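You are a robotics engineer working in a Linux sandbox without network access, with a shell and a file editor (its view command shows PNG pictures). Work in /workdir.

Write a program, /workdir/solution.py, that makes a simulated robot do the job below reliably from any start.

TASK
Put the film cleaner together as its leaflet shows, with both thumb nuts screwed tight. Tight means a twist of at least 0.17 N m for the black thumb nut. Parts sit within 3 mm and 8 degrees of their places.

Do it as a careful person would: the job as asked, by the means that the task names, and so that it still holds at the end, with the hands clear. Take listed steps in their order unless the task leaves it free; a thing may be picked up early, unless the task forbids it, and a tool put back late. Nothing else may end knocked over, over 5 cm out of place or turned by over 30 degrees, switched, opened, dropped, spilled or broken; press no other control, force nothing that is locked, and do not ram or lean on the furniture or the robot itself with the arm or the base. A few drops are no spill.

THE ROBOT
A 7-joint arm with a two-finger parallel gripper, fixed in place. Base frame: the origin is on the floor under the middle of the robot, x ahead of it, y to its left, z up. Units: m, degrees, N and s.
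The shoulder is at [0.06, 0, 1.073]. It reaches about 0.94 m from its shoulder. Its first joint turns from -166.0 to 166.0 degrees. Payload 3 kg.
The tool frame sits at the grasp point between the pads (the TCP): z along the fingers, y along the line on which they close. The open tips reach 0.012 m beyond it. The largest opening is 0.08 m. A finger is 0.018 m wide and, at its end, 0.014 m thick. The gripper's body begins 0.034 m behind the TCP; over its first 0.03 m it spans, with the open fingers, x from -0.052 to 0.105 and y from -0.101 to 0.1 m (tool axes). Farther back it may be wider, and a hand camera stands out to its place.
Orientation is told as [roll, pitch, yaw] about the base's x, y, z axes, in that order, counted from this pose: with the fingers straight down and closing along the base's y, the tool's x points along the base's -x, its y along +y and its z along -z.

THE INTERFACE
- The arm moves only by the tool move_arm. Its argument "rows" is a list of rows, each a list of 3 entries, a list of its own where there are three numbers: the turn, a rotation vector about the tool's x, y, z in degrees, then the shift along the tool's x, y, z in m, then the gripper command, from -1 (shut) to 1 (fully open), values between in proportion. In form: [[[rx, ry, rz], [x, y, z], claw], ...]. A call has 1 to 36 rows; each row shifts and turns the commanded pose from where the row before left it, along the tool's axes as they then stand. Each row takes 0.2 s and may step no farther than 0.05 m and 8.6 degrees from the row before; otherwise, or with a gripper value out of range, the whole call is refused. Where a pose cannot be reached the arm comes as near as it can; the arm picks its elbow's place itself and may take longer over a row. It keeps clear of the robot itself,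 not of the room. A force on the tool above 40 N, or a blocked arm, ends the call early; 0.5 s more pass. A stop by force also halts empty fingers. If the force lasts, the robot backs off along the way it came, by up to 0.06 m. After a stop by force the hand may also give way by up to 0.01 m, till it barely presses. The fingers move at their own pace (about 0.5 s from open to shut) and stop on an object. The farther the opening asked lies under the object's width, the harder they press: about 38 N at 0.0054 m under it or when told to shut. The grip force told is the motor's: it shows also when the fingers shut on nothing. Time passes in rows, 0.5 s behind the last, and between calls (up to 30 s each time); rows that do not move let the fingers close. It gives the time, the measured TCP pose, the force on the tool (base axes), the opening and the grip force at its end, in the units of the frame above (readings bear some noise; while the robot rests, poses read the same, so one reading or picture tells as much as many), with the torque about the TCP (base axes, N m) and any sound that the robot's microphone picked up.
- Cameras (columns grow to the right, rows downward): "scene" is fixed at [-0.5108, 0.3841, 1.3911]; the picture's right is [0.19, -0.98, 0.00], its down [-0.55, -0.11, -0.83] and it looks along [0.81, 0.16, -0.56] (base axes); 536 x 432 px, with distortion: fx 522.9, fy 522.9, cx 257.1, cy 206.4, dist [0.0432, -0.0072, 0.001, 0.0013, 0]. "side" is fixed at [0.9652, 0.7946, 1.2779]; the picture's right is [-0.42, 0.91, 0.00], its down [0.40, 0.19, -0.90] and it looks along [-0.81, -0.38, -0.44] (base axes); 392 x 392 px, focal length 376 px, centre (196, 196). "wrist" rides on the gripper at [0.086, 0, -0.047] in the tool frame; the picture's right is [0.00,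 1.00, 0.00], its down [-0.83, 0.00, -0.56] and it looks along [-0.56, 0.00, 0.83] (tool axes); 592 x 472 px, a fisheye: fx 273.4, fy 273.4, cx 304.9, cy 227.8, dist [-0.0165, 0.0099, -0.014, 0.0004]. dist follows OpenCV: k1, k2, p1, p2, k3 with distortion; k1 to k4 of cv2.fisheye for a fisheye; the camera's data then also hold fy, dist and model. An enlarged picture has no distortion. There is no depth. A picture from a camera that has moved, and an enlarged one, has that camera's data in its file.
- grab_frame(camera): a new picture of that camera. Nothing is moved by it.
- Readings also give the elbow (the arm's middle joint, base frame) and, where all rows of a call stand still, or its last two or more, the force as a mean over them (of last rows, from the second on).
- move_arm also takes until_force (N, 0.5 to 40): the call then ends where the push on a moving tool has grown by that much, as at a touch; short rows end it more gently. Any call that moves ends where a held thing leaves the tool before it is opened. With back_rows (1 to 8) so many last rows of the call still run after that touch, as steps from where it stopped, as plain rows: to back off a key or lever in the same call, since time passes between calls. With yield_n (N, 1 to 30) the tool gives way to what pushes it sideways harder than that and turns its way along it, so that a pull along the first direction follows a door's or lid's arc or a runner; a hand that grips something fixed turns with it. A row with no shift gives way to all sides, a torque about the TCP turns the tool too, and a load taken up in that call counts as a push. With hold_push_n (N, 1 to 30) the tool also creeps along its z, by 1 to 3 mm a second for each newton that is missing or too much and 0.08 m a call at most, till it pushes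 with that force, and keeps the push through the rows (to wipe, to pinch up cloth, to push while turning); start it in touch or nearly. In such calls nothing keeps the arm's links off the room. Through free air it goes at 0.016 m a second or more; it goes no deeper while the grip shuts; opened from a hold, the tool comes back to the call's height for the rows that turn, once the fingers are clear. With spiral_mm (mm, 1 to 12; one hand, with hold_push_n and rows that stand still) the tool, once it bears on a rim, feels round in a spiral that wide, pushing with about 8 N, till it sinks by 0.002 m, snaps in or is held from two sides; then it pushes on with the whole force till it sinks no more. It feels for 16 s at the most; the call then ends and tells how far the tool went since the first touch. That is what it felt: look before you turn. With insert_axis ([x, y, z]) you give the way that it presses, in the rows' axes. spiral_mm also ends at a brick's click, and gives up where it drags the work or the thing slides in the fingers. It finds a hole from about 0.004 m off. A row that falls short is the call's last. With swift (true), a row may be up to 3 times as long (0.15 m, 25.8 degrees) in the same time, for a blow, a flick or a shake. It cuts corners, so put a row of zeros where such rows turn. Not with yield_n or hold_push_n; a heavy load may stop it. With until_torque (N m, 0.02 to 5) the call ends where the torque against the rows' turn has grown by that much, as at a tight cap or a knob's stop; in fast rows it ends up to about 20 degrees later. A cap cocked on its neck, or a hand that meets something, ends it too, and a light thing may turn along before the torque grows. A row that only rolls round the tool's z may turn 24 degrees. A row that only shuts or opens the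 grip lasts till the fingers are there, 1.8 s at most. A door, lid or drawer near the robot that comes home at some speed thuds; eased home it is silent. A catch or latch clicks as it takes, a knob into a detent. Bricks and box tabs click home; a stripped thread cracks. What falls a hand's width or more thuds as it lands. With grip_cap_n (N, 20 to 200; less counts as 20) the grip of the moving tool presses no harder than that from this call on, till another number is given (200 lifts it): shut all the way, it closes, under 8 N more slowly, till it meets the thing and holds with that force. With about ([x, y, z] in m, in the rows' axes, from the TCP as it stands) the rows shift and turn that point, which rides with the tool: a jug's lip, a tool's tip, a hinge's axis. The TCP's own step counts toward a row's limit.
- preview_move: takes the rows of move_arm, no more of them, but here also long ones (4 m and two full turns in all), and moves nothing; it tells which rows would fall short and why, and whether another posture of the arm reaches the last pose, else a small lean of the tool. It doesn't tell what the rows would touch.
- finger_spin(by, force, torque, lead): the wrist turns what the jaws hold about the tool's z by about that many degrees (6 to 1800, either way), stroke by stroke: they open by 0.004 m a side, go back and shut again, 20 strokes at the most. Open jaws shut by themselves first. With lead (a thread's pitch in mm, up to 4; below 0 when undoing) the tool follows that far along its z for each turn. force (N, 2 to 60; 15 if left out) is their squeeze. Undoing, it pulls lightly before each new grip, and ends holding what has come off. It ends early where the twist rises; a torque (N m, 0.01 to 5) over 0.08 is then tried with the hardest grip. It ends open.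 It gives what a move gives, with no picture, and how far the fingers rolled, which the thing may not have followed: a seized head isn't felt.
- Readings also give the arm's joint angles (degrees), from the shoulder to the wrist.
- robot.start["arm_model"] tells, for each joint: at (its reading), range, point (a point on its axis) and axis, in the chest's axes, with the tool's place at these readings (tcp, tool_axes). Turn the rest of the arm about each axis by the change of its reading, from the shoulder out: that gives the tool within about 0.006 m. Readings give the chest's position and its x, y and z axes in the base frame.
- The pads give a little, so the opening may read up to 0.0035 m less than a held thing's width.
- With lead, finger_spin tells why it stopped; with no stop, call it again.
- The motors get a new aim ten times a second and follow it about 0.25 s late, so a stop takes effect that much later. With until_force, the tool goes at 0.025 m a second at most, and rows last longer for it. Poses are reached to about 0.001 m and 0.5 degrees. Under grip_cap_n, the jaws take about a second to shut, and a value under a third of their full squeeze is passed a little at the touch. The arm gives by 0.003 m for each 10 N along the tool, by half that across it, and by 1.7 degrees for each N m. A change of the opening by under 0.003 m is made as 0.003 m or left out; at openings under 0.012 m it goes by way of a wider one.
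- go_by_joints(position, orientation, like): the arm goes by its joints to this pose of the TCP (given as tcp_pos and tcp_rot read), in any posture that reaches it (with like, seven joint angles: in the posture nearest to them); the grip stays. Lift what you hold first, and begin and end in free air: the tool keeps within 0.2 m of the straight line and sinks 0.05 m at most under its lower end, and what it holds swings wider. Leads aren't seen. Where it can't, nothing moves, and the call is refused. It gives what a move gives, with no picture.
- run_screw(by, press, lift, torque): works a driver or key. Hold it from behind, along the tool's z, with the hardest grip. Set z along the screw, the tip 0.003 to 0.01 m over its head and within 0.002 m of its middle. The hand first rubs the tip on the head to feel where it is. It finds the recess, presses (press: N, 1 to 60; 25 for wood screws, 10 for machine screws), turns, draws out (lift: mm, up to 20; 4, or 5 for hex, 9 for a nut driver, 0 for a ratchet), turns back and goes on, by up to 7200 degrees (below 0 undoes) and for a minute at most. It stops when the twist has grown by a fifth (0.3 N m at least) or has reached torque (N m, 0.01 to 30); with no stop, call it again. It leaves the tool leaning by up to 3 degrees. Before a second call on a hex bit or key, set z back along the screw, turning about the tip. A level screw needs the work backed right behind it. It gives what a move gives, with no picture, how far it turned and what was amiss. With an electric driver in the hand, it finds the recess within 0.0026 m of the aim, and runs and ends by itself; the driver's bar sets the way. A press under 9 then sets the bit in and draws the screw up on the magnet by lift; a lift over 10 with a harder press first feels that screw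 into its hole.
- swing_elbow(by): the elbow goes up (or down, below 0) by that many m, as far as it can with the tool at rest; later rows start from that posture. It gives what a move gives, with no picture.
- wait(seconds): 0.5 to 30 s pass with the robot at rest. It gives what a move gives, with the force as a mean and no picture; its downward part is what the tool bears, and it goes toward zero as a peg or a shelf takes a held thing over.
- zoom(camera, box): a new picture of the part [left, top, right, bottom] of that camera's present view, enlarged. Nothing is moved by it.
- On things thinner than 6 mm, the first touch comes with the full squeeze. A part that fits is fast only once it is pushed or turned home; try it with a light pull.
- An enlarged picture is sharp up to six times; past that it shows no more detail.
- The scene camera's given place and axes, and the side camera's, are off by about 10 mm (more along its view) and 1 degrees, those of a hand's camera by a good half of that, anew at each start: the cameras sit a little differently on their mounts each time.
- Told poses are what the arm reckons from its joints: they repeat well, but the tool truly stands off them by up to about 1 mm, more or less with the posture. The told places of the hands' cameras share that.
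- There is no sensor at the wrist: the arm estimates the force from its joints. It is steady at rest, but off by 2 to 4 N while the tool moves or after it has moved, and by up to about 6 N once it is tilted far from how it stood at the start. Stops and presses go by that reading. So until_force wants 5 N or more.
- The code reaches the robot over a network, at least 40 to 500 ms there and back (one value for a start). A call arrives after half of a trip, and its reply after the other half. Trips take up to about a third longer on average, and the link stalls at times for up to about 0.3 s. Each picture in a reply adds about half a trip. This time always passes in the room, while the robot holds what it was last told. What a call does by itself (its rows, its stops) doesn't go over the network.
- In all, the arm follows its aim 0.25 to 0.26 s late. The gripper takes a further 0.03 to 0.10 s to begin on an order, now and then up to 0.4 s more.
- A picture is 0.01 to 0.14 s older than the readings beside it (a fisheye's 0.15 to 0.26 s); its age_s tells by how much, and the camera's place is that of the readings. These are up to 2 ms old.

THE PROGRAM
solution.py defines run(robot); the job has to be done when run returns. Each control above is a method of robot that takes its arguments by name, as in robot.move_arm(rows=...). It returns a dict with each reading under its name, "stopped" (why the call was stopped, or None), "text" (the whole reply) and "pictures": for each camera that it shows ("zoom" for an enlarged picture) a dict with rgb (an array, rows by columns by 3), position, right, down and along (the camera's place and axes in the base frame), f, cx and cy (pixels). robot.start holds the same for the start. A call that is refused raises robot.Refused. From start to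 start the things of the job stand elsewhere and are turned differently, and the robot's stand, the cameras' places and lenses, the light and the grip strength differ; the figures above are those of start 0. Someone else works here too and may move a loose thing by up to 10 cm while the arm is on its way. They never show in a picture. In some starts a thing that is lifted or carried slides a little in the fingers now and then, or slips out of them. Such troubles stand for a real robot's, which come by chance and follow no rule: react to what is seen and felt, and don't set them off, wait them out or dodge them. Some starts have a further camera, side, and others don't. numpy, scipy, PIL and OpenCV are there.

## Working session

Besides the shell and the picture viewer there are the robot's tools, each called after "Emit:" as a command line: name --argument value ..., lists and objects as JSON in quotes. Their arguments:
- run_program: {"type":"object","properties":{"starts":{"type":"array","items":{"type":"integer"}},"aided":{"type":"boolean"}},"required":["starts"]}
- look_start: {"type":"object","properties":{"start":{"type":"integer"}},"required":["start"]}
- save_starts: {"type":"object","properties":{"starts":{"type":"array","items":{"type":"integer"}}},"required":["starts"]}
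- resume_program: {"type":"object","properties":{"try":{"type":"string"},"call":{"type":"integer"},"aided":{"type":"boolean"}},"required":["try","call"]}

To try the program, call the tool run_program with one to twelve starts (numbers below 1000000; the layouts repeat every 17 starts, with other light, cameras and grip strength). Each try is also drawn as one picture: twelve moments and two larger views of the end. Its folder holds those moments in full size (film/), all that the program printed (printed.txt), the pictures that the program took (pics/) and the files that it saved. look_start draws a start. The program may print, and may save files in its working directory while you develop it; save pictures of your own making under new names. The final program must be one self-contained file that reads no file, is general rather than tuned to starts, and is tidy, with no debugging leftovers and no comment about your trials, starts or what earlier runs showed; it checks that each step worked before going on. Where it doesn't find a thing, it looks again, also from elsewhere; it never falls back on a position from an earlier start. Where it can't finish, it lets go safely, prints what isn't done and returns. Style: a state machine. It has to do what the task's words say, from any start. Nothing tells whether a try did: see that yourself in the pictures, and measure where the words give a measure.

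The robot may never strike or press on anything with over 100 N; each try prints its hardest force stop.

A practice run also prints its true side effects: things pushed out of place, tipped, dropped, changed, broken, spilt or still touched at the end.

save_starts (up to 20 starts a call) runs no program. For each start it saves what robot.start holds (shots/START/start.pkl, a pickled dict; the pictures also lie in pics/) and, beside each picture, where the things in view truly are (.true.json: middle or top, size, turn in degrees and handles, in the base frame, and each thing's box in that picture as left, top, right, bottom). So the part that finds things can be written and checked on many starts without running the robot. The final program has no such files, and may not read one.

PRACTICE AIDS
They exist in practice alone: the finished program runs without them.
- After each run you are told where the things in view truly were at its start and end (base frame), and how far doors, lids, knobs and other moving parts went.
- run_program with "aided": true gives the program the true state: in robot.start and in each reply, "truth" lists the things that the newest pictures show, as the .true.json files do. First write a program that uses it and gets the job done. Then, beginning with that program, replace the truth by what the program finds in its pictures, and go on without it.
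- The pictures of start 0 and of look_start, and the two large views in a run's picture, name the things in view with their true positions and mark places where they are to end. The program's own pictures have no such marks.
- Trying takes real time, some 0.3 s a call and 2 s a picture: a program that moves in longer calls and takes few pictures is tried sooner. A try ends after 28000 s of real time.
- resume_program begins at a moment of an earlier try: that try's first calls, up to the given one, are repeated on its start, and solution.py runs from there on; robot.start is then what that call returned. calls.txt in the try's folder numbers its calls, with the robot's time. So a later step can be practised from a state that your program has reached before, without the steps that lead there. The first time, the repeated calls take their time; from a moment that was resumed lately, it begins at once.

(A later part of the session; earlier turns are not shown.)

```bash
cd /workdir; cat src/f_plan.py
```

```text
# ---------------------------------------------------------------- planning

# The hold is the tool's pose in the part's frame; the gap is the opening to come and go with.
Grasp = namedtuple("Grasp", "cost hold width gap")
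# Where a held part is let go, and from how far above it is lowered.
Placing = namedtuple("Placing", "cost pose entry")
# A part to pick up, either to seat it or to lay it elsewhere, or else to shove along a vector.
Task = namedtuple("Task", "cost part grasp seats shove", defaults=[None])

STEEPEST = 60
FIRST_LOOK, LAST_LOOK = 0.10, 0.045
RELEASE_PLAY, SHOVE_RUN_UP = 0.008, 0.004
HANDY = np.array([-0.03, -0.13, 0.0])


def raised(pose, height):
    return shift(z=height) @ pose


def backed(tool, length):
    return tool @ shift(z=-length)


def planned_hand(gap):
    return hand_shape(round(gap, 3), 0.002)


@functools.cache
def feelers(width):
    """A few points just inside the lower part of the hand, for a quick first test of grasps."""
    skins = [Shape([solid], 0.006).skin for solid in planned_hand(width + 0.005).solids]
    points = np.vstack([skin - 0.003 * np.sign(skin - skin.mean(axis=0)) for skin in skins])
    return points[points[:, 2] > -0.07]


def rest_of(part):
    return max(part.kind.rests, key=lambda rest: rest.pose[2, :3] @ part.pose[2, :3])


def rank_of(part):
    return rest_of(part).rank


def at_rest(part, top):
    """A part as it will lie when it has been let go on the bench."""
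    if part.kind in ROLLS:
        return part
    pose = turning(part.pose[:3, :3] @ rest_of(part).pose[2, :3], Z) @ part.pose
    pose[:3, 3] = *part.pose[:2, 3], top - np.min(part.kind.shape.corners @ pose[2, :3])
    return Part(part.kind, pose)


def fits(width, gap):
    """Whether shut jaws with this gap may be holding a thing of this width."""
    return -0.0045 < gap - width < 0.002


def squared(kind, grasp, gap):
    """The grasp that results when a part that was taken askew turns between the pads till it fits."""
    closing = grasp.hold[:3, 1]
    pinch = min(kind.pinches, key=lambda option: 500 * abs(gap + 0.0015 - option.width)
                + option.cost - 5 * abs(option.axis @ closing))
    hold = turning(closing, pinch.axis * np.sign(pinch.axis @ closing)) @ grasp.hold
    hold[:3, 3] = grasp.hold[:3, 3]
    return grasp._replace(hold=hold, width=pinch.width)


@functools.cache
def drafts(kind):
    """Every hold on a kind of part that is worth trying, with its width and its cost."""
    pitches = np.arange(-180, 180, 6 if kind not in SMALL else 3)
    swings = np.array([turn(Y, pitch) @ shift(z=-PAD_MIDDLE) for pitch in pitches])
    holds = []
    for pinch, sign in itertools.product(kind.pinches, (1, -1)):
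        base = shift(*pinch.spot)
        forward = unit(np.cross(X if abs(pinch.axis[2]) > 0.9 else np.cross(pinch.axis, Z), -pinch.axis))
        base[:3, :3] = np.c_[np.cross(sign * pinch.axis, forward), sign * pinch.axis, forward]
        holds.append(base @ swings)
    each = [(round(pinch.width, 3), pinch.cost) for pinch in kind.pinches]
    widths, costs = np.repeat(each, 2 * len(pitches), axis=0).T
    return np.vstack(holds), widths, costs + 0.3 * np.tile(pitches % 90 != 0, 2 * len(kind.pinches))


def lowest(ups, holds, widths):
    """How far the hand reaches down from a part's middle, given the way up in the part's axes."""
    in_tool = np.einsum("nij,ni->nj", holds[:, :3, :3], ups)
    lows = np.sum(ups * holds[:, :3, 3], axis=1)
    for width in np.unique(widths):
        lows[widths == width] += (in_tool[widths == width] @ planned_hand(width + 0.005).hull.T).min(axis=1)
    return lows


def seatable(kind, holds):
    """Which holds are fit to seat a part with: the camera must see it, and the fingers have room."""
    across, closing, forward, spot = np.moveaxis(holds[:, :3], 2, 0)
    if kind is NUT:
        return (forward[:, 2] < -0.997) & (np.hypot(*spot[:, :2].T) < 0.004)
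    if kind is BLOCK:
        return (np.abs(closing[:, 1]) > 0.99) & (forward[:, 2] < -0.45) & (spot[:, 2] > 0.009)
    in_sight = (spot[:, 0] + 0.092 * across[:, 0]) * np.sign(across[:, 0]) > kind.shape.solids[0].corners[:, 0].max()
    if kind in ROLLS:
        return in_sight & (np.abs(forward[:, 0]) < 0.6)
    return in_sight & (forward[:, 2] < -0.7) & (np.abs(closing[:, 1]) > 0.98)


def layings(kind, holds, widths, worst_rank):
    """For each hold, the cost of laying the part on the bench, and the way up in the part's axes."""
    costs, ups = np.full(len(holds), np.inf), np.zeros((len(holds), 3))
    axes = holds[:, :3, 1] if kind in SMALL else np.tile(X, (len(holds), 1))
    for rest in kind.rests:
        if rest.rank > worst_rank:
            continue
        for swing in np.unique(np.linspace(-1, 1, 9) * rest.slack):
            up = Rotation.from_rotvec(np.radians(swing) * axes).apply(rest.pose[2, :3])
            tilt = np.degrees(np.arccos(np.clip(-np.sum(up * holds[:, :3, 2], axis=1), -1, 1)))
            cost = 3 * rest.rank + 0.01 * tilt + 0.05 * abs(swing) * (kind not in ROLLS)
            better = np.flatnonzero((cost < costs) & (tilt <= STEEPEST))
            ground = (up[better] @ kind.shape.hull.T).min(axis=1)
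            better = better[lowest(up[better], holds[better], widths[better]) > ground + 0.001]
            costs[better], ups[better] = cost[better], up[better]
    return costs, ups


class Space:
    """The things on the bench, and the ways for the hand among them."""

    def __init__(self, arm, frame, things):
        self.arm, self.frame, self.top, self.spots = arm, frame, frame[2, 3], {}
        self.points = np.vstack([apply(pose, shape.skin) for shape, pose in things])

    def room(self, shape, pose, most=0.012):
        """The distance between a shape and the nearest thing, up to a limit."""
        local = apply(inverse(pose), self.points)
        for axis in range(3):
            local = local[(local[:, axis] > shape.low[axis] - most)
                          & (local[:, axis] < shape.high[axis] + most)]
        return float(shape.depth(local).min(initial=most)) if len(local) else most

    def height(self, shape, pose):
        return float(apply(pose, shape.hull)[:, 2].min() - self.top)

    def cells(self, points):
        cells = np.clip((points[..., :2] - self.frame[:2, 3]) / 0.003 + 200, 0, 399).astype(int)
        return cells[..., 0], cells[..., 1]

    def relief(self):
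        """The height of the highest thing over each cell of the bench."""
        heights = np.zeros((400, 400))
        np.maximum.at(heights, self.cells(self.points), self.points[:, 2])
        return heights

    def floating(self, part):
        """How far a part is from just touching what is under it."""
        return abs(min(self.height(part.kind.shape, part.pose), self.room(part.kind.shape, part.pose)))

    def hand_room(self, tool, gap, most=0.012):
        hand = planned_hand(gap)
        xs, _, zs = apply(inverse(self.frame) @ tool, hand.hull).T
        return -1.0 if zs.min() < 0.001 or xs.max() > CRATES_X else self.room(hand, tool, most)

    def within_reach(self, tool):
        """Whether the arm gets there with its wrist and forearm clear of everything."""
        joints = self.arm.forearm(tool) if slant(-tool[:3, 2]) <= STEEPEST + 1 else None
        if joints is None:
            return False
        wrist, elbow = joints
        along = np.clip((self.points - wrist) @ unit(elbow - wrist), 0, None)
        apart = np.linalg.norm(self.points - wrist - np.outer(along, unit(elbow - wrist)), axis=1)
        x, _, z = apply(inverse(self.frame), wrist)
        return apart.min() > 0.095 and z > 0.075 and x < CRATES_X - 0.06

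    def lookout(self, eye, target, mount):
        """A pose of the tool that has the camera at or near the eye, facing the target."""
        for pull in np.arange(0.0, 0.13, 0.03):
            spot = eye + pull * unit(self.arm.comfortable(eye)[:3, 3] - eye)
            options = []
            for yaw in range(0, 360, 30):
                tool = downward(np.zeros(3), yaw)
                along, wanted = (tool @ mount)[:3, 2], unit(target - spot)
                off = np.degrees(np.arccos(np.clip(along @ wanted, -1, 1)))
                for tilt in {max(0.0, off - 10), max(0.0, off - 22)}:
                    pose = turn(unit(np.cross(along, wanted)), tilt) @ tool
                    pose[:3, 3] = spot - pose[:3, :3] @ mount[:3, 3]
                    swing = abs(self.arm.split(pose)[1] - self.arm.split(self.arm.pose)[1])
                    if tilt < 35:
                        options.append((off - 0.5 * tilt + 0.08 * swing, pose))
            for _, pose in sorted(options, key=lambda option: option[0]):
                if not self.arm.beyond(pose) and self.hand_room(pose, 0.08, 0.03) >= 0.03 and self.within_reach(pose):
                    return pose
        return None

    def grasps(self, part, surcharge=0.0, failed=()):
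        """The grasps that the hand can get to, roughly the best first."""
        holds, widths, costs = drafts(part.kind)
        up = part.pose[2, :3]
        tilts = np.degrees(np.arccos(np.clip(-holds[:, :3, 2] @ up, -1, 1)))
        costs = costs + 0.02 * tilts
        for tool in failed:
            hold = inverse(part.pose) @ tool
            alike = np.sum(holds[:, :3, :3] * hold[:3, :3], axis=(1, 2)) > 2.95
            costs = costs + 2 * (alike & (np.linalg.norm(holds[:, :3, 3] - hold[:3, 3], axis=1) < 0.013))
        order = np.argsort(costs + surcharge, kind="stable")
        order = order[np.isfinite((costs + surcharge)[order]) & (tilts[order] <= STEEPEST)]
        lows = lowest(np.tile(up, (len(order), 1)), holds[order], widths[order])
        order = order[lows + part.pose[2, 3] - self.top > 0.001]
        for batch in np.array_split(order, len(order) // 300 + 1):
            tools, free = part.pose @ holds[batch], np.zeros(len(batch), bool)
            for width in np.unique(widths[batch]):
                some = widths[batch] == width
                points = feelers(width) @ tools[some, :3, :3].transpose(0, 2, 1) + tools[some, None, :3, 3]
                free[some] = np.all(points[..., 2] > self.relief[self.cells(points)], axis=1)
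            yield from filter(None, (self.grasp(part, holds[k], widths[k], costs[k]) for k in batch[free]))

    def grasp(self, part, hold, width, cost=0.0, need=0.0012):
        """This hold with the best opening for it, if the way in and the way up are clear."""
        tool = part.pose @ hold
        if self.arm.beyond(tool) or self.hand_room(tool, width + 0.005) < need:
            return None
        best = None
        for play, penalty in ((0.016, 0.0), (0.009, 0.3), (0.005, 0.9)):
            room = 1.0
            for back in (0.0, 0.012, 0.025, LAST_LOOK, 0.07, FIRST_LOOK):
                room = min(room, self.hand_room(backed(tool, back), width + play))
                if room < need:
                    break
            else:
                total = cost + penalty + 200 * max(0.0, 0.006 - room)
                if best is None or total < best.cost:
                    best = Grasp(total, hold, width, width + play)
                if room >= 0.006:
                    break
        if best is None or not all(map(self.within_reach, (tool, backed(tool, FIRST_LOOK), raised(tool, 0.04)))):
            return None
        lifts = (self.hand_room(raised(tool, up), width) for up in np.arange(0.01, 0.16, 0.012))
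        return best if all(room > need for room in lifts) else None

    def seating(self, step, hold, width, near=None):
        """The best way to bring a held part down to its place, keeping near a pose of the tool."""
        kind, gap = step.kind, width + RELEASE_PLAY
        if not seatable(kind, hold[None])[0]:
            return None
        entry = UPRIGHT_TOP + 0.014 - step.pose[2, 3] if kind in ROLLS else 0.024
        best = None
        for symmetry in kind.symmetries:
            seat = self.frame @ step.pose @ symmetry
            tool = seat @ hold
            cost = 0.012 * slant(-tool[:3, 2]) + 0.004 * abs(self.arm.off_centre(tool)) * (1 if kind is NUT else 0.3)
            cost += 0.0 if near is None else 0.05 * angle_between(near, tool)
            if slant(-tool[:3, 2]) > (40 if kind in ROLLS else STEEPEST) or best is not None and cost >= best.cost:
                continue
            drop, least = entry + 0.03, 1.0
            while drop > 0:
                room = self.hand_room(raised(tool, drop), gap, 0.02)
                lower = max(0.0, drop - max(room, 0.003))
                if self.hand_room(raised(tool, lower), gap) < (0.0025 if kind in ROLLS else 0.0003):
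                    break
                drop, least = lower, min(least, room)
            cost += 50 * drop + 100 * max(0.0, 0.005 - least)
            if drop > (max(0.0, entry - 0.024) if kind in ROLLS else 0.003) or best is not None and cost >= best.cost:
                continue
            down = raised(tool, drop)
            leaving = (self.hand_room(backed(down, back), gap) for back in np.arange(0.01, 0.07, 0.01))
            if all(room > 0.0003 for room in leaving) and all(map(self.within_reach, (down, raised(tool, entry)))):
                best = Placing(cost, raised(seat, drop), entry - drop)
        return best

    def free_spots(self, kind):
        """Bare places on the bench, the handiest first."""
        if kind not in self.spots:
            step, rows = (0.06, (-0.13, 0.11)) if kind in SMALL else (0.03, (-0.13, -0.10, 0.11, 0.14))
            spots = list(itertools.product(np.arange(-0.15, 0.37, step), rows))
            spots.sort(key=lambda spot: np.hypot(spot[0] - HANDY[0], 2 * (spot[1] - HANDY[1])))
            size = np.abs(kind.shape.corners[:, :2]).max(axis=0) + (0.03 if kind in SMALL else np.array([0.012, 0.025]))
            patch = Shape([box(both(size[0]), both(size[1]), (-0.001, 0.2), drawn=False)])
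            places = [upright([*spot, 0.0], yaw) for spot in spots for yaw in (90, 270, 0, 180, 45, 135, 225, 315)]
            places = [self.frame @ place for place in places
                      if apply(place, patch.corners)[:, 1].min() > BENCH_FRONT - 0.002]
            self.spots[kind] = [place for place in places if self.room(patch, place) > 0]
        return self.spots[kind]

    def settings_down(self, kind, hold, width, worst_rank):
        """Ways to lay a held part on a bare place, as near to the right way up as may be."""
        (cost,), (up,) = layings(kind, hold[None], np.array([round(width, 3)]), worst_rank)
        return self.bare_places(kind, hold, width, up, cost) if np.isfinite(cost) else iter(())

    def bare_places(self, kind, hold, width, up, cost=0.0):
        """Ways to lay a held part on a bare place with a given direction of it pointing up."""
        lying, hand = raised(turning(up, Z), -np.min(kind.shape.corners @ up)), planned_hand(width + 0.012)
        for spot in self.free_spots(kind):
            tool = spot @ lying @ hold
            path = [raised(tool, height) for height in (0.0, 0.02, 0.05, 0.09)] + [backed(tool, 0.06)]
            if not self.arm.beyond(tool) and all(self.room(hand, pose) > 0.006 for pose in path) \
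                    and not self.arm.cramped(tool) and self.within_reach(tool) and self.within_reach(path[2]):
                yield Placing(cost, spot @ lying, 0.02)

    def task(self, part, step, failed, worst_rank):
        """The best way to take a part to its seat, if a step is given, or else to a bare place."""
        kind, (holds, widths, _) = part.kind, drafts(part.kind)

        def cheapest(surcharge, placing, seats):
            grasps = itertools.islice(self.grasps(part, surcharge, failed), 40)
            pairs = ((grasp, placing(grasp)) for grasp in grasps)
            tasks = (Task(grasp.cost + placed.cost + 4 * (not seats), part, grasp, seats)
                     for grasp, placed in pairs if placed)
            return min(itertools.islice(tasks, 6), key=lambda task: task.cost, default=None)

        direct = step and cheapest(np.where(seatable(kind, holds), 0, np.inf),
                                   lambda grasp: self.seating(step, grasp.hold, grasp.width), True)
        if direct and direct.cost < 5:
            return direct
        aside = cheapest(layings(kind, holds, widths, worst_rank)[0],
                         lambda grasp: next(self.settings_down(kind, grasp.hold, grasp.width, worst_rank), None), False)
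        return min(filter(None, (direct, aside)), key=lambda task: task.cost, default=None)

    def staging(self, kind, hold, width, step, failed):
        """Where to lay a held part; if a step is given, so that the next grasp brings it nearer to its seat."""
        untried = (placing for placing in self.settings_down(kind, hold, width, 9)
                   if all(distance(placing.pose @ hold, tool) > 0.04 for tool in failed))
        placings = list(itertools.islice(untried, 40 if step else 1))
        for placing in placings if step else ():
            part = at_rest(Part(kind, placing.pose), self.top)
            if self.task(part, step, (), rank_of(part) - 1):
                return placing
        return next(itertools.chain(placings, self.bare_places(kind, hold, width, -hold[:3, 2])), None)

    def free_way(self, tool, length):
        """Whether the shut fingers can come to a pose along their own axis."""
        return all(self.hand_room(backed(tool, back), 0.0) > 0.001 for back in np.arange(0, length, 0.012)) \
            and self.within_reach(tool) and self.within_reach(backed(tool, length))

    def behind(self, part, spot, direction):
        """Poses in which the shut fingers can be put behind a spot of a part, the most upright first."""
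        hand, body = planned_hand(0.0), apply(part.pose, part.kind.shape.skin)
        leans = [np.eye(4)] + [turn(turn(Z, way)[:3, 0], lean) for lean in (15, 30, 45) for way in range(0, 360, 45)]
        for lean, yaw, depth in itertools.product(leans, range(0, 360, 90), (0.008, 0.005, 0.002)):
            tool = upright(spot, heading(direction)) @ lean @ downward(np.zeros(3), yaw)
            sink = max(spot[2] - depth, self.top + 0.0015) - apply(tool, hand.hull)[:, 2].min()
            tool = tool @ shift(z=sink / tool[2, 2])
            tips = apply(tool, hand.skin)
            tips = tips[tips[:, 2] < body[:, 2].max() + 0.002]
            if len(tips) and np.linalg.norm(tips - tool[:3, 3], axis=1).max() < 0.045:
                tool = shift(*direction * (np.min(body @ direction) - np.max(tips @ direction) - SHOVE_RUN_UP)) @ tool
                if not self.arm.beyond(tool) and self.free_way(tool, FIRST_LOOK):
                    yield tool

    def shoves(self, part, bare, spot, direction, pivot):
        """Shoves of a part at a spot, by their length; the part slides, or swings about a pivot."""
        shape, ends = part.kind.shape, []
        snug = min(0.0, bare.room(shape, raised(part.pose, 0.003))) - 0.002
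        for length in np.arange(0.01, 0.125 if pivot is None else 0.075, 0.01):
            move = shift(*length * direction)
            if pivot is not None:
                move = about(pivot, heading(spot + length * direction - pivot) - heading(spot - pivot))
            if bare.room(shape, raised(move @ part.pose, 0.003)) < snug or \
                    apply(inverse(self.frame) @ move @ part.pose, shape.hull)[:, 1].min() < BENCH_FRONT + 0.03:
                break
            ends.append(move @ part.pose)
        crowded, done = np.cumsum([self.room(shape, raised(end, 0.003)) < -0.001 for end in ends]) > 0, 0
        for tool in self.behind(part, spot, direction) if len(ends) > 1 else ():
            for count, end in enumerate(ends, 1):
                vector = (0.01 * count + SHOVE_RUN_UP) * direction
                if self.hand_room(shift(*vector) @ tool, 0.0) < 0.001:
                    break
                if count > done and count % 2 == 0 and self.free_way(shift(*vector) @ tool, 0.04):
                    done, grasp = count, next(bare.grasps(Part(part.kind, end)), None)
                    cost = grasp.cost + 0.05 * count if grasp else 20 + 30 * distance(end, self.frame @ shift(*HANDY))
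                    cost += 0.03 * slant(-tool[:3, 2]) + 3 * crowded[count - 1]
                    yield Task(cost, part, Grasp(cost, inverse(part.pose) @ tool, 0.0, 0.0), False, vector)
            if done >= len(ends) - 1:
                return

    def shove(self, part, bare, dice):
        """A shove that brings a part to where it can be taken, or at least to a handier place."""
        middle, half = part.pose[:3, 3], part.pose[:3, 0] * part.kind.shape.solids[0].corners[:, 0].max()
        if part.kind in SMALL:
            ways = [(middle, turn(Z, yaw)[:3, 0], None) for yaw in np.arange(0, 360, 45) + heading(self.frame[:3, 0])]
        else:
            along = unit(half * [1, 1, 0])
            ways = [(middle - end * half, end * along, None) for end in (-1, 1)]
            ways += [(middle + 0.8 * end * half, side * np.cross(Z, along), middle - 0.5 * end * half if end else None)
                     for end in (-1, 0, 1) for side in (-1, 1)]
        tasks = (task for way in ways for task in self.shoves(part, bare, *way))
        return min(tasks, key=lambda task: task.cost + dice.uniform(0, 1), default=None)

    def climb(self, pose, level):
        """Waypoints up to a level: straight up as far as the arm can, then towards easier reach."""
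        heights = np.linspace(max(0.0, level - pose[2, 3]), 0.0, 7)
        straight = next((raised(pose, height) for height in heights if self.arm.forearm(raised(pose, height))), pose)
        top = raised(pose, heights[0])
        for _ in range(8):
            if self.arm.forearm(top):
                break
            top = shift(*0.02 * unit((self.arm.comfortable(top[:3, 3]) - top)[:3, 3])) @ top
        return [straight, top]

    def route(self, start, end, gap, load=None):
        """Waypoints that rise from start, cross over everything as low as may be, and sink to end."""
        def apart(a, b):
            return distance(a, b) + 0.002 * angle_between(a, b)

        def lack(pose):
            slack = min(0.012, 0.3 * apart(pose, start), 0.3 * apart(pose, end))
            moving = [(planned_hand(gap), pose)] + ([(load.kind.shape, pose @ load.pose)] if load else [])
            return max(max(slack - self.room(*body), 3 * slack - self.height(*body)) for body in moving)

        routes = []
        for level in self.top + np.array([0.07, 0.11, 0.15, 0.19, 0.22, 0.25, 0.29, 0.33]):
            stops = self.climb(start, level) + self.climb(end, level)[::-1]
            poses = [pose for a, b in itertools.pairwise(stops) for pose in self.arm.between(a, b, 0.012)]
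            worst = max(map(lack, poses))
            if worst <= 0 and all(self.within_reach(pose) for pose in poses[3:-1:4]):
                return stops + [end]
            routes.append((max(worst, 0), stops + [end]))
        return min(routes, key=lambda route: route[0])[1]
```

```bash
cd /workdir; cat src/g_job.py | head -300
```

```text
# ---------------------------------------------------------------- the job

class State(enum.Enum):
    FREE_ARM = enum.auto()
    FIND_FRAME = enum.auto()
    CALIBRATE = enum.auto()
    SURVEY = enum.auto()
    PLAN = enum.auto()
    EXAMINE = enum.auto()
    APPROACH = enum.auto()
    SHOVE = enum.auto()
    GRIP = enum.auto()
    SET_DOWN = enum.auto()
    SEAT = enum.auto()
    START_THREAD = enum.auto()
    SPIN_DOWN = enum.auto()
    TIGHTEN = enum.auto()
    CHECK_SEAT = enum.auto()
    RECOVER = enum.auto()
    FINAL_CHECK = enum.auto()
    GIVE_UP = enum.auto()
    END = enum.auto()


FULL_SQUEEZE = 200
NUT_GAP = 0.036
LEAST_TWIST, TWIST, MOST_TWIST = 0.20, 0.22, 0.30
MOST_SETBACKS, MOST_PLANS = 14, 40

# How far aside (along the tool's x and y) a part is offered to its seat at each attempt.
NUDGES = 0.0013 * np.array([(0, 0), (-1, 0), (1, 0), (0, 1), (0, -1), (-2, 0)])

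# Where the camera goes to look over the bench, and what it faces there (x and y on the frame).
LOOKOUTS = [((-0.06, -0.12), (-0.02, 0.0)), ((0.30, -0.12), (0.28, -0.04)),
            ((0.29, 0.13), (0.30, 0.13)), ((0.0, 0.13), (0.02, 0.10))]
MORE_LOOKOUTS = [((-0.16, 0.05), (-0.05, 0.04)), ((0.12, 0.0), (0.10, 0.04)), ((0.10, -0.20), (0.06, -0.05)),
                 ((0.40, 0.05), (0.34, 0.15)), ((0.16, 0.20), (0.10, 0.10))]


class Job:
    """The state machine. Each state is the method of its name, and returns the next state."""

    def __init__(self, robot):
        self.robot, self.arm = robot, Arm(robot)
        self.camera = Camera(robot, self.arm)
        self.frame = self.leaflet = None
        self.home = self.arm.pose
        self.seated, self.loose, self.examined = [], [], []
        self.task = None        # what is being picked up, and how
        self.held = None        # the part in the fingers, posed in the tool's frame
        self.target = None      # the nut to tighten
        self.offered = False    # whether a part may have reached its seat since the last check
        self.borne = 0.0        # the greatest twist that the present nut has borne
        self.failed = []        # poses of the tool at which something went wrong
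        self.mirages = []       # parts that a closer look did not bear out
        self.setbacks = self.plans = self.fumbles = 0
        self.dice = np.random.default_rng(0)

    def run(self):
        state = State.FREE_ARM
        while state is not State.END:
            try:
                state = getattr(self, state.name.lower())()
            except (Setback, self.robot.Refused, ValueError, IndexError) as trouble:
                print(f"{state.name.lower().replace('_', ' ')}: {trouble}")
                self.setbacks += 1
                state = State.RECOVER if self.setbacks <= MOST_SETBACKS else State.GIVE_UP

    # ------------------------------------------------------------ helpers

    @property
    def step(self):
        return STEPS[len(self.seated)]

    @property
    def enough(self):
        """The score that a close-up has to reach. It sinks with each setback, for poor light's sake."""
        return max(0.3, 0.58 - 0.04 * self.setbacks)

    def others(self, part=None):
        return [other for other in self.seated + self.loose if other is not part]

    def fixtures(self):
        fixed = [(shape, self.frame) for shape in (FRAME, FITTINGS, NEIGHBOURS)]
        return fixed + [(LEAFLET, self.frame @ BENCH_BACK if self.leaflet is None else self.leaflet)]

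    def space(self, without=None):
        return Space(self.arm, self.frame, self.fixtures() + bodies(self.others(without)))

    def hidden(self, without=None):
        return hider(self.fixtures() + bodies(self.others(without)))

    def route(self, goal):
        gap = self.arm.gap if self.held else max(self.arm.gap, 0.04 * (1 + self.arm.claw))
        return self.space().route(self.arm.pose, goal, gap, self.held)

    def travel(self, goal):
        """Goes over everything to a goal. A twisted arm is first set straight, high above the bench."""
        arm, stride = self.arm, 0.03 if self.held else 0.04
        if arm.twisted():
            high = arm.comfortable(np.r_[goal[:2, 3], self.frame[2, 3] + 0.33])
            arm.lift_elbow()
            if arm.follow(self.route(high), stride):
                arm.hoist(high[2, 3])
            if arm.pose[2, 3] > high[2, 3] - 0.12:
                with contextlib.suppress(self.robot.Refused):
                    arm.take_posture(high)
            if self.held and not self.holding():
                raise Setback("the part has left the fingers")
        arm.go(*self.route(goal), stride=stride)
        arm.lift_elbow()

    def visit(self, goal):
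        """Travels to a goal that can be done without. Returns whether the arm got there."""
        with contextlib.suppress(OutOfReach):
            self.travel(goal)
            return True
        return False

    def look_from(self, eye, target):
        """Brings the camera near the eye. Returns whether there is a way to."""
        pose = self.space().lookout(eye, target, self.camera.mount)
        return pose is not None and self.visit(pose)

    def look_around(self, points, hidden, count=2):
        """Enlarged pictures of some points from different sides."""
        target, space, options = points.mean(axis=0), self.space(), []
        turned = self.dice.uniform(0, 45) if self.setbacks else 0.0
        for azimuth in np.arange(0, 360, 45) + turned:
            eye = target + self.frame[:3, :3] @ turn(Z, azimuth)[:3, 0] * 0.2
            eye[2] = max(space.top + 0.24, target[2] + 0.16)
            pose = space.lookout(eye, target, self.camera.mount)
            if pose is not None:
                sight = Sight(pose, self.camera.mount, self.arm.gap)
                seen = 1 - hidden(sight, points).mean()
                options.append((seen - 0.2 * distance(pose, self.arm.pose), pose, unit(sight.eye - target)))
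        views, sides = [], []
        while options and len(views) < count:
            best = max(options, key=lambda option: option[0] - sum(max(0.0, option[2] @ side - 0.5) for side in sides))
            options = [option for option in options if option is not best]
            if self.visit(best[1]):
                views.append(self.camera.close(points))
                sides.append(best[2])
        if not views:
            raise Setback("there is no place to look from")
        return views

    def replace(self, part, better):
        self.loose = [better if other is part else other for other in self.loose]

    def holding(self):
        return self.arm.claw == -1 and self.arm.gap > 0.003

    def see_held(self, extra=()):
        """Measures how the part sits in the fingers. Returns the picture."""
        if not self.holding():
            raise Setback("the fingers are empty")
        kind, tool = self.held.kind, self.arm.pose
        view = self.camera.close(np.vstack([apply(tool @ self.held.pose, kind.shape.hull), *extra]))
        find = find_held(view, self.held, tool, self.hidden())
        if find.score < self.enough - 0.15:
            raise Setback(f"the {kind.name} is not seen in the fingers")
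        self.held = Part(kind, inverse(tool) @ find.part.pose)
        return view

    def has_slid(self, before):
        return distance(before.pose, self.held.pose) > 0.003 or angle_between(before.pose, self.held.pose) > 4

    def lower(self, goal, force):
        """Goes down till a goal or a touch. Returns how far above the goal it ended."""
        if self.arm.pose[2, 3] - goal[2, 3] > 0.006:
            self.arm.follow([raised(goal, 0.005)], 0.005, until_force=force)
        if self.arm.pose[2, 3] - goal[2, 3] < 0.006:
            self.arm.follow([goal], 0.0015, until_force=force)
        if not self.holding():
            raise Setback("the part has left the fingers")
        return self.arm.pose[2, 3] - goal[2, 3]

    def let_go(self):
        self.held = None
        self.arm.open_to(self.task.grasp.width + RELEASE_PLAY)
        self.arm.send(self.arm.still())

    def withdraw(self):
        self.arm.go(backed(self.arm.pose, 0.02), stride=0.007)
        self.arm.go(backed(self.arm.pose, 0.03), stride=0.02)

    def off_seat(self, views, step, before):
        """The part at a step's seat, and how far (m) and how askew (degrees) it is from that seat."""
        seat = self.frame @ step.pose
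        for view in views:
            anchor(view, self.frame, hider(bodies(before + [Part(step.kind, seat)])))
        find = find_seated(views, step.kind, seat, hider([(FRAME, self.frame)] + bodies(before)))
        offset = inverse(seat) @ find.part.pose
        askew = slant(offset[:3, 2]) if step.kind is NUT else angle_between(offset, np.eye(4))
        return find, offset[:3, 3], askew

    # ------------------------------------------------------------ finding out what is where

    def free_arm(self):
        """An arm that lies behind the mast on the robot's stand goes round it, and tucks in to swing past it."""
        arm, bearing = self.arm, self.arm.bearing(self.arm.rest_pose[:3, 3])
        side = np.sign(bearing)
        front = arm.around(bearing - 50 * side, 0.45, 0.05)
        if abs(bearing) > 60 and arm.barred(front):
            for turned, radius, height in ((abs(bearing) + 5, 0.6, 0.08), (150, 0.55, 0.12), (175, 0.48, 0.2),
                                           (175, 0.05, 0.25)):
                arm.follow([arm.around(turned * side, radius, height)], 0.02)
            arm.take_posture(arm.around(bearing - 50 * side, 0.05, 0.25))
            arm.go(front)
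            self.home = front
        return State.FIND_FRAME

    def find_frame(self):
        if self.setbacks:
            yaw = self.arm.split(self.home)[1] + self.dice.uniform(-45, 45)
            self.arm.follow([downward(self.home[:3, 3] + self.dice.uniform(-0.1, 0.1, 3) * [1, 1, 0], yaw)])
        views = [View(self.robot.grab_frame(camera=name)["pictures"][name]) for name in self.robot.start["pictures"]]
        scores, places = zip(*(spot_frame(view, (0, 0), 0.9, 0.004, range(0, 180, 6)) for view in views))
        agreed = [sum(score * (distance(place, other) < 0.07) for score, other in zip(scores, places)) + own
                  for own, place in zip(scores, places)]
        frame = places[int(np.argmax(agreed))]
        if max(scores) < 0.15:
            raise Setback("the frame is not in sight")
        self.frame = frame @ turn(Z, 180 if apply(inverse(frame), self.arm.shoulder)[1] > 0 else 0)
        return State.CALIBRATE

    def calibrate(self):
        self.arm.open_to(0.08)
        wides, closes = [], []
        for eye, target in (((0.0, -0.10, 0.36), (0.0, -0.02, 0.0)), ((0.15, 0.02, 0.33), (0.12, 0.04, 0.0))):
            if not self.look_from(apply(self.frame, eye), apply(self.frame, target)):
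                raise Setback("there is no place to look from")
            wides.append(self.camera.wide())
            if len(wides) == 1:
                yaws = heading(self.frame[:3, 0]) + np.arange(-12, 12.1, 1.5)
                score, self.frame = spot_frame(wides[0], self.frame[:2, 3], 0.25, 0.002, yaws)
                if score < 0.2:
                    raise Setback("the frame is not where it seemed to be")
        for yaw in (180, 90, 0):
            self.travel(self.frame @ downward([0.0, 0.0, 0.22], yaw))
            wides.append(self.camera.wide())
            closes.append(self.camera.close(apply(self.frame, FRAME.hull)))
        self.arm.open_to(0.04)
        fingers = self.camera.close(apply(self.arm.pose, FingerEdges(0.04).points), 0.018)
        self.arm.open_to(0.08)
        frame, support = self.camera.calibrate(self.frame, wides, closes, fingers)
        if support < self.enough + 0.07 or abs(frame[2, 3] - BENCH_HEIGHT) > 0.003 + 0.002 * self.setbacks:
            self.camera.mount = self.camera.told_mount
            raise Setback("the pictures of the frame do not agree")
        self.frame = frame
        self.camera.learn_bench(wides[0], frame)
        return State.SURVEY

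    def survey(self):
        self.arm.open_to(0.08)
        views = []
        for lookouts in (LOOKOUTS, MORE_LOOKOUTS):
            for eye, target in lookouts:
                eye = np.r_[eye + self.dice.uniform(-0.03, 0.03, 2) * bool(self.setbacks), 0.33]
                if self.look_from(apply(self.frame, eye), apply(self.frame, [*target, 0.0])):
                    views.append(self.camera.wide())
            if len(views) < 2:
                raise Setback("there are too few places to look from")
            if self.leaflet is None:
                leaflet, contrast = find_leaflet(views, self.frame)
                if contrast < 0.15:
                    raise Setback("the leaflet is not in sight")
                self.leaflet = leaflet
            self.loose, self.examined = find_parts(views, self.frame, self.leaflet, self.seated, self.mirages), []
            if len(self.loose) + len(self.seated) == len(STEPS):
                break
        if not any(part.kind is self.step.kind for part in self.loose):
            raise Setback(f"no {self.step.kind.name} is in sight")
        return State.PLAN

    def in_the_way(self, part):
        """Whether a loose part blocks the present step, or would be shut in by it."""
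        step = Part(self.step.kind, self.frame @ self.step.pose)
        x, y, z = apply(inverse(self.frame), part.pose[:3, 3])
        if abs(x) > 0.22 or abs(y) > 0.17:
            return False
        alone = Space(self.arm, self.frame, bodies([part]))
        if z > 0.05 or any(alone.room(step.kind.shape, raised(step.pose, up)) < 0.003 for up in (0.0, 0.015, 0.03)):
            return True
        if step.kind in SMALL:
            return False
        spaces = (Space(self.arm, self.frame, self.fixtures() + bodies(self.seated + more)) for more in ([step], []))
        costs = (min((grasp.cost for grasp in itertools.islice(space.grasps(part), 3)), default=99) for space in spaces)
        later = next(costs)
        return later > 4 and later > next(costs) + 2.5

    def topmost(self, part):
        """The part itself or, if it is covered, the loose part that lies on it."""
        for other in self.others(part)[len(self.seated):]:
            alone = Space(self.arm, self.frame, bodies([other]))
            lifts = (alone.room(part.kind.shape, raised(part.pose, up)) for up in (0.006, 0.011, 0.018, 0.028))
            if other.pose[2, 3] > part.pose[2, 3] and any(room < -0.0025 for room in lifts):
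```

```bash
cd /workdir; cat src/g_job.py | tail -n +301
```

```text
                return self.topmost(other)
        return part

    def taking(self, part, seats=False):
        """A task that takes a part away. A block or nut first needs a closer look, a task with no grasp."""
        if part.kind in SMALL and not any(part is other for other in self.examined):
            return Task(2.0, part, None, False)
        step = self.step if seats and part.kind is self.step.kind else None
        return self.space(part).task(part, step, self.failed, rank_of(part))

    def making_room(self, part):
        """A task that moves a part's neighbours, if only they keep the hand from it, or else shoves the part."""
        fixed = self.fixtures() + bodies(self.seated)
        bare = Space(self.arm, self.frame, fixed)
        task = bare.task(part, None, self.failed, rank_of(part))
        for other in self.others(part)[len(self.seated):] if task else ():
            if not Space(self.arm, self.frame, fixed + bodies([other])).grasp(part, task.grasp.hold, task.grasp.width):
                clearing = self.taking(self.topmost(other))
                if clearing:
                    return clearing
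        return self.space(part).shove(part, bare, self.dice)

    def plan(self):
        self.plans += 1
        if self.plans > MOST_PLANS:
            return State.GIVE_UP
        wanted = [part for part in self.loose if part.kind is self.step.kind]
        for part in wanted:
            if part.kind is NUT and distance(part.pose, self.frame @ self.step.pose) < 0.009:
                self.target = part
                return State.SPIN_DOWN
        blockers = [part for part in self.loose if self.in_the_way(part)]
        for choices, seats in ((blockers, len(blockers) == 1), (wanted, True)):
            parts = [self.topmost(part) for part in choices]
            tasks = [self.taking(part, seats and (choices is wanted or part is blockers[0])) for part in parts]
            if not any(tasks):
                tasks = [self.making_room(part) for part in parts]
            if any(tasks):
                self.task = min(filter(None, tasks), key=lambda task: task.cost)
                return State.APPROACH if self.task.grasp else State.EXAMINE
        raise Setback(f"there is no way to take the {self.step.kind.name}")

    def examine(self):
        part, hidden = self.task.part, self.hidden(self.task.part)
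        views = self.look_around(apply(part.pose, part.kind.core), hidden)
        find = find_lie(views, part, hidden, self.space(part).floating)
        if find.score < self.enough:
            self.mirages.append(part)
            raise Setback(f"the {part.kind.name} is not where it was")
        self.replace(part, find.part)
        self.examined.append(find.part)
        return State.PLAN

    # ------------------------------------------------------------ moving a part

    def approach(self):
        part, grasp = self.task.part, self.task.grasp
        self.failed.append(part.pose @ grasp.hold)
        self.arm.open_to(grasp.gap)
        self.travel(backed(part.pose @ grasp.hold, FIRST_LOOK))
        hidden, views, found = self.hidden(part), [], part
        for back in (FIRST_LOOK, LAST_LOOK):
            self.arm.go(backed(found.pose @ grasp.hold, back), stride=0.02)
            views.append(self.camera.close(apply(found.pose, part.kind.shape.hull)))
            found = find_near(views, part, hidden).part
            if match(views[-1:], found, hidden, (0.001,), (0.0003,) * 3 + (0.3,) * 3).score < self.enough:
                raise Setback(f"the {part.kind.name} is not where it was")
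        self.replace(part, found)
        self.task = self.task._replace(part=found)
        return State.GRIP if self.task.shove is None else State.SHOVE

    def shove(self):
        """Pushes a part that cannot be taken where it lies to a place with more room."""
        tool = self.task.part.pose @ self.task.grasp.hold
        tool = raised(tool, max(0.0, 0.0015 - self.space().height(planned_hand(0.0), tool)))
        if self.arm.follow([tool], 0.005, until_force=8) and distance(self.arm.pose, tool) > 0.002:
            raise Setback(f"the hand met something on its way to the {self.task.part.kind.name}")
        self.arm.follow([shift(*self.task.shove) @ tool], 0.005, until_force=12)
        self.arm.go(shift(*-0.004 * unit(self.task.shove)) @ self.arm.pose, stride=0.004)
        self.withdraw()
        return State.SURVEY

    def grip(self):
        part, grasp = self.task.part, self.task.grasp
        tool = part.pose @ grasp.hold
        tool = raised(tool, max(0.0, 0.001 - self.space().height(planned_hand(grasp.gap), tool)))
        self.failed[-1], near_enough = tool, 0.003 if self.setbacks else 0.002
        if self.arm.follow([tool], 0.005, until_force=9) and distance(self.arm.pose, tool) > near_enough:
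            raise Setback(f"the hand met something on its way to the {part.kind.name}")
        self.arm.shut(FULL_SQUEEZE)
        if part.kind in SMALL and not fits(grasp.width, self.arm.gap):
            grasp = squared(part.kind, grasp, self.arm.gap)
            self.task = self.task._replace(grasp=grasp)
        if not fits(grasp.width, self.arm.gap):
            raise Setback(f"the fingers did not close on the {part.kind.name}")
        self.loose = self.others(part)[len(self.seated):]
        self.held, self.fumbles = Part(part.kind, inverse(grasp.hold)), 0
        try:
            self.see_held()
        except Setback:
            self.held = None
            raise
        self.arm.go(raised(self.arm.pose, 0.025), stride=0.005, until_force=15)
        self.failed.pop()
        return State.SEAT if self.task.seats else State.SET_DOWN

    def set_down(self):
        kind, width = self.held.kind, self.task.grasp.width
        step = self.step if kind is self.step.kind else None
        for _ in range(3):
            before, placing = self.held, self.space().staging(kind, inverse(self.held.pose), width, step, self.failed)
            if placing is None:
                raise Setback(f"there is no place to lay the {kind.name}")
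            if not self.visit(raised(placing.pose, placing.entry) @ inverse(self.held.pose)):
                self.failed.append(placing.pose @ inverse(self.held.pose))
                raise Setback(f"the place to lay the {kind.name} is out of reach")
            with contextlib.suppress(Setback):
                self.see_held()
            if not self.has_slid(before):
                break
        tool = placing.pose @ inverse(self.held.pose)
        tool = raised(tool, max(-0.0005, -self.space().height(planned_hand(width), tool)))
        self.arm.go(raised(tool, placing.entry), stride=0.01)
        self.lower(tool, 6)
        self.let_go()
        self.loose.append(Part(kind, placing.pose))
        self.withdraw()
        return State.SURVEY

    def seat(self):
        step, width, near = self.step, self.task.grasp.width, None
        seat, nudges = apply(self.frame @ step.pose, step.kind.shape.hull), iter(NUDGES)
        for attempt in range(len(NUDGES)):
            placing = self.space().seating(step, inverse(self.held.pose), width, near)
            if placing is None:
                return State.SET_DOWN
            near = raised(placing.pose, placing.entry) @ inverse(self.held.pose)
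            if attempt == 0:
                self.travel(raised(near, 0.008))
            else:
                self.arm.go(raised(near, 0.004), stride=0.01)
            before = self.held
            view = self.see_held([seat])
            if self.has_slid(before):
                continue
            load = Part(step.kind, self.arm.pose @ self.held.pose)
            frame, _, _ = align([view], FRAME, self.frame, hider(bodies(self.others() + [load])),
                                (0.002, 0.0015, 0.001, 0.0007), (0.0006, 0.0006, 0.0003, 0.02, 0.02, 0.05))
            tool = frame @ inverse(self.frame) @ placing.pose @ inverse(self.held.pose)
            tool = shift(*tool[:2, :2] @ next(nudges)) @ tool
            self.offered = True
            self.arm.go(raised(tool, placing.entry), stride=0.005)
            if step.kind is NUT:
                self.lower(raised(tool, 0.005), 5)
                return State.START_THREAD
            if self.lower(raised(tool, -0.0003), 12) < 0.0035:
                self.let_go()
                self.withdraw()
                return State.CHECK_SEAT
            self.arm.go(raised(tool, placing.entry), stride=0.006)
        raise Setback(f"the {step.kind.name} does not go in")

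    def start_thread(self):
        """Presses the nut onto its stud, feeling round for it if need be, and gives it a first turn."""
        arm, seat = self.arm, self.frame @ self.step.pose
        if (arm.pose @ self.held.pose)[2, 3] - seat[2, 3] > 0.0075:
            arm.send(arm.still(6), hold_push_n=6, spiral_mm=2)
        offset = apply(inverse(seat), (arm.pose @ self.held.pose)[:3, 3])
        if offset[2] > 0.0085 or np.hypot(*offset[:2]) > 0.004:
            raise Setback("the nut did not find its stud")
        if self.holding():
            arm.send(arm.still(3), hold_push_n=5)
            arm.roll(7.5, 18, hold_push_n=5, until_torque=MOST_TWIST, about=[*self.held.pose[:2, 3].tolist(), 0.0])
        if not self.holding():
            raise Setback("the nut has left the fingers")
        self.target = Part(NUT, arm.pose @ self.held.pose)
        self.let_go()
        return State.SPIN_DOWN

    def spin_down(self):
        """Spins the nut down its stud till the twist stops the wrist."""
        arm, seat = self.arm, self.frame @ self.step.pose
        tool = downward([*self.target.pose[:2, 3], seat[2, 3] + 0.009], arm.easy_yaw(seat[:3, 3]))
        arm.open_to(NUT_GAP)
        if distance(arm.pose, tool) > 0.012:
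            self.travel(raised(tool, 0.025))
            arm.go(raised(tool, 0.004), stride=0.004, until_force=8)
        arm.go(raised(tool, 0.004), stride=0.004)
        for _ in range(int((self.target.pose[2, 3] - seat[2, 3]) / THREAD_PITCH) + 3):
            arm.go(raised(arm.pose, tool[2, 3] - arm.pose[2, 3]), stride=0.004)
            stopped = arm.spin(360, TWIST)
            if stopped and "twist" in stopped:
                break
            if stopped:
                arm.open_to(NUT_GAP)
        return State.TIGHTEN

    def tighten(self):
        """Turns the nut on by small steps with the full squeeze, and measures the twist that it bears."""
        arm = self.arm
        arm.open_to(NUT_GAP)
        arm.roll(-7.5, 14)
        idle = np.mean([arm.roll(1.5) for _ in range(4)])
        push = arm.force
        arm.shut(FULL_SQUEEZE)
        twists, self.borne = [], 0.0
        while len(twists) < 30 and self.borne < MOST_TWIST and np.linalg.norm(arm.force - push) < 15:
            twists.append(arm.roll(2.5) - idle)
            self.borne = max(self.borne, sum(twists[-4:]) / 4)
        arm.open_to(NUT_GAP)
        self.withdraw()
        return State.CHECK_SEAT

    def check_seat(self):
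        step = self.step
        self.arm.open_to(0.08)
        seat = Part(step.kind, self.frame @ step.pose)
        views = self.look_around(apply(seat.pose, step.kind.core), self.hidden())
        find, offset, askew = self.off_seat(views, step, self.seated)
        self.offered = False
        if find.score > self.enough - 0.05 and askew < 7.5 and np.hypot(*offset[:2]) < 0.0026:
            if -0.003 < offset[2] < 0.002 and (step.kind is not NUT or self.borne > LEAST_TWIST):
                self.seated.append(seat)
                self.setbacks, self.plans, self.failed, self.borne = 0, 0, [], 0.0
                return State.SURVEY if len(self.seated) < len(STEPS) else State.FINAL_CHECK
            if step.kind is NUT and offset[2] < 0.008:
                self.target, self.setbacks, self.offered = find.part, self.setbacks + 1, True
                return State.SPIN_DOWN if self.setbacks <= MOST_SETBACKS else State.GIVE_UP
        print(f"check seat: the {step.kind.name} is not in its place")
        return State.SURVEY

    # ------------------------------------------------------------ setbacks and the end

    def recover(self):
        """Frees the hand, and finds the state to go on from."""
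        if self.camera.bench is None:
            return State.FREE_ARM
        if self.held and self.holding():
            self.fumbles += 1
            self.arm.follow([raised(self.arm.pose, 0.015)], 0.005, until_force=15)
            if self.fumbles < 5:
                return State.SEAT if self.task.seats and self.fumbles < 2 else State.SET_DOWN
            self.arm.follow([raised(self.arm.pose, self.frame[2, 3] - self.arm.pose[2, 3])], 0.005, until_force=6)
        self.held = None
        if self.arm.claw == -1 and self.arm.gap > 0.003:
            self.arm.open_to(self.arm.gap + RELEASE_PLAY)
        self.arm.follow([backed(self.arm.pose, 0.05)], 0.01)
        self.travel(self.space().climb(self.arm.pose, self.frame[2, 3] + 0.22)[-1])
        return State.CHECK_SEAT if self.offered else State.SURVEY

    def final_check(self):
        """Looks at the whole once more, which also takes the hand clear of it."""
        views = self.look_around(apply(self.frame, FRAME.hull), hider([]), 3)
        missing = [part.kind.name for part in self.seated if filled(views, part, self.hidden(part)) < 0.3]
        print("Not seen in its place at the last look: " + ", ".join(missing) if missing
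              else "The film cleaner is put together, and both thumb nuts are tight.")
        return State.END

    def give_up(self):
        with contextlib.suppress(Setback, self.robot.Refused):
            if self.held and self.holding():
                self.arm.follow([raised(self.arm.pose, self.frame[2, 3] - self.arm.pose[2, 3])], 0.005, until_force=6)
            self.arm.open_to(min(0.08, self.arm.gap + RELEASE_PLAY))
            self.arm.follow([backed(self.arm.pose, 0.05), raised(backed(self.arm.pose, 0.05), 0.08)], 0.01)
        print("Not done: " + ", ".join(step.kind.name for step in STEPS[len(self.seated):]))
        return State.END


def run(robot):
    Job(robot).run()
```

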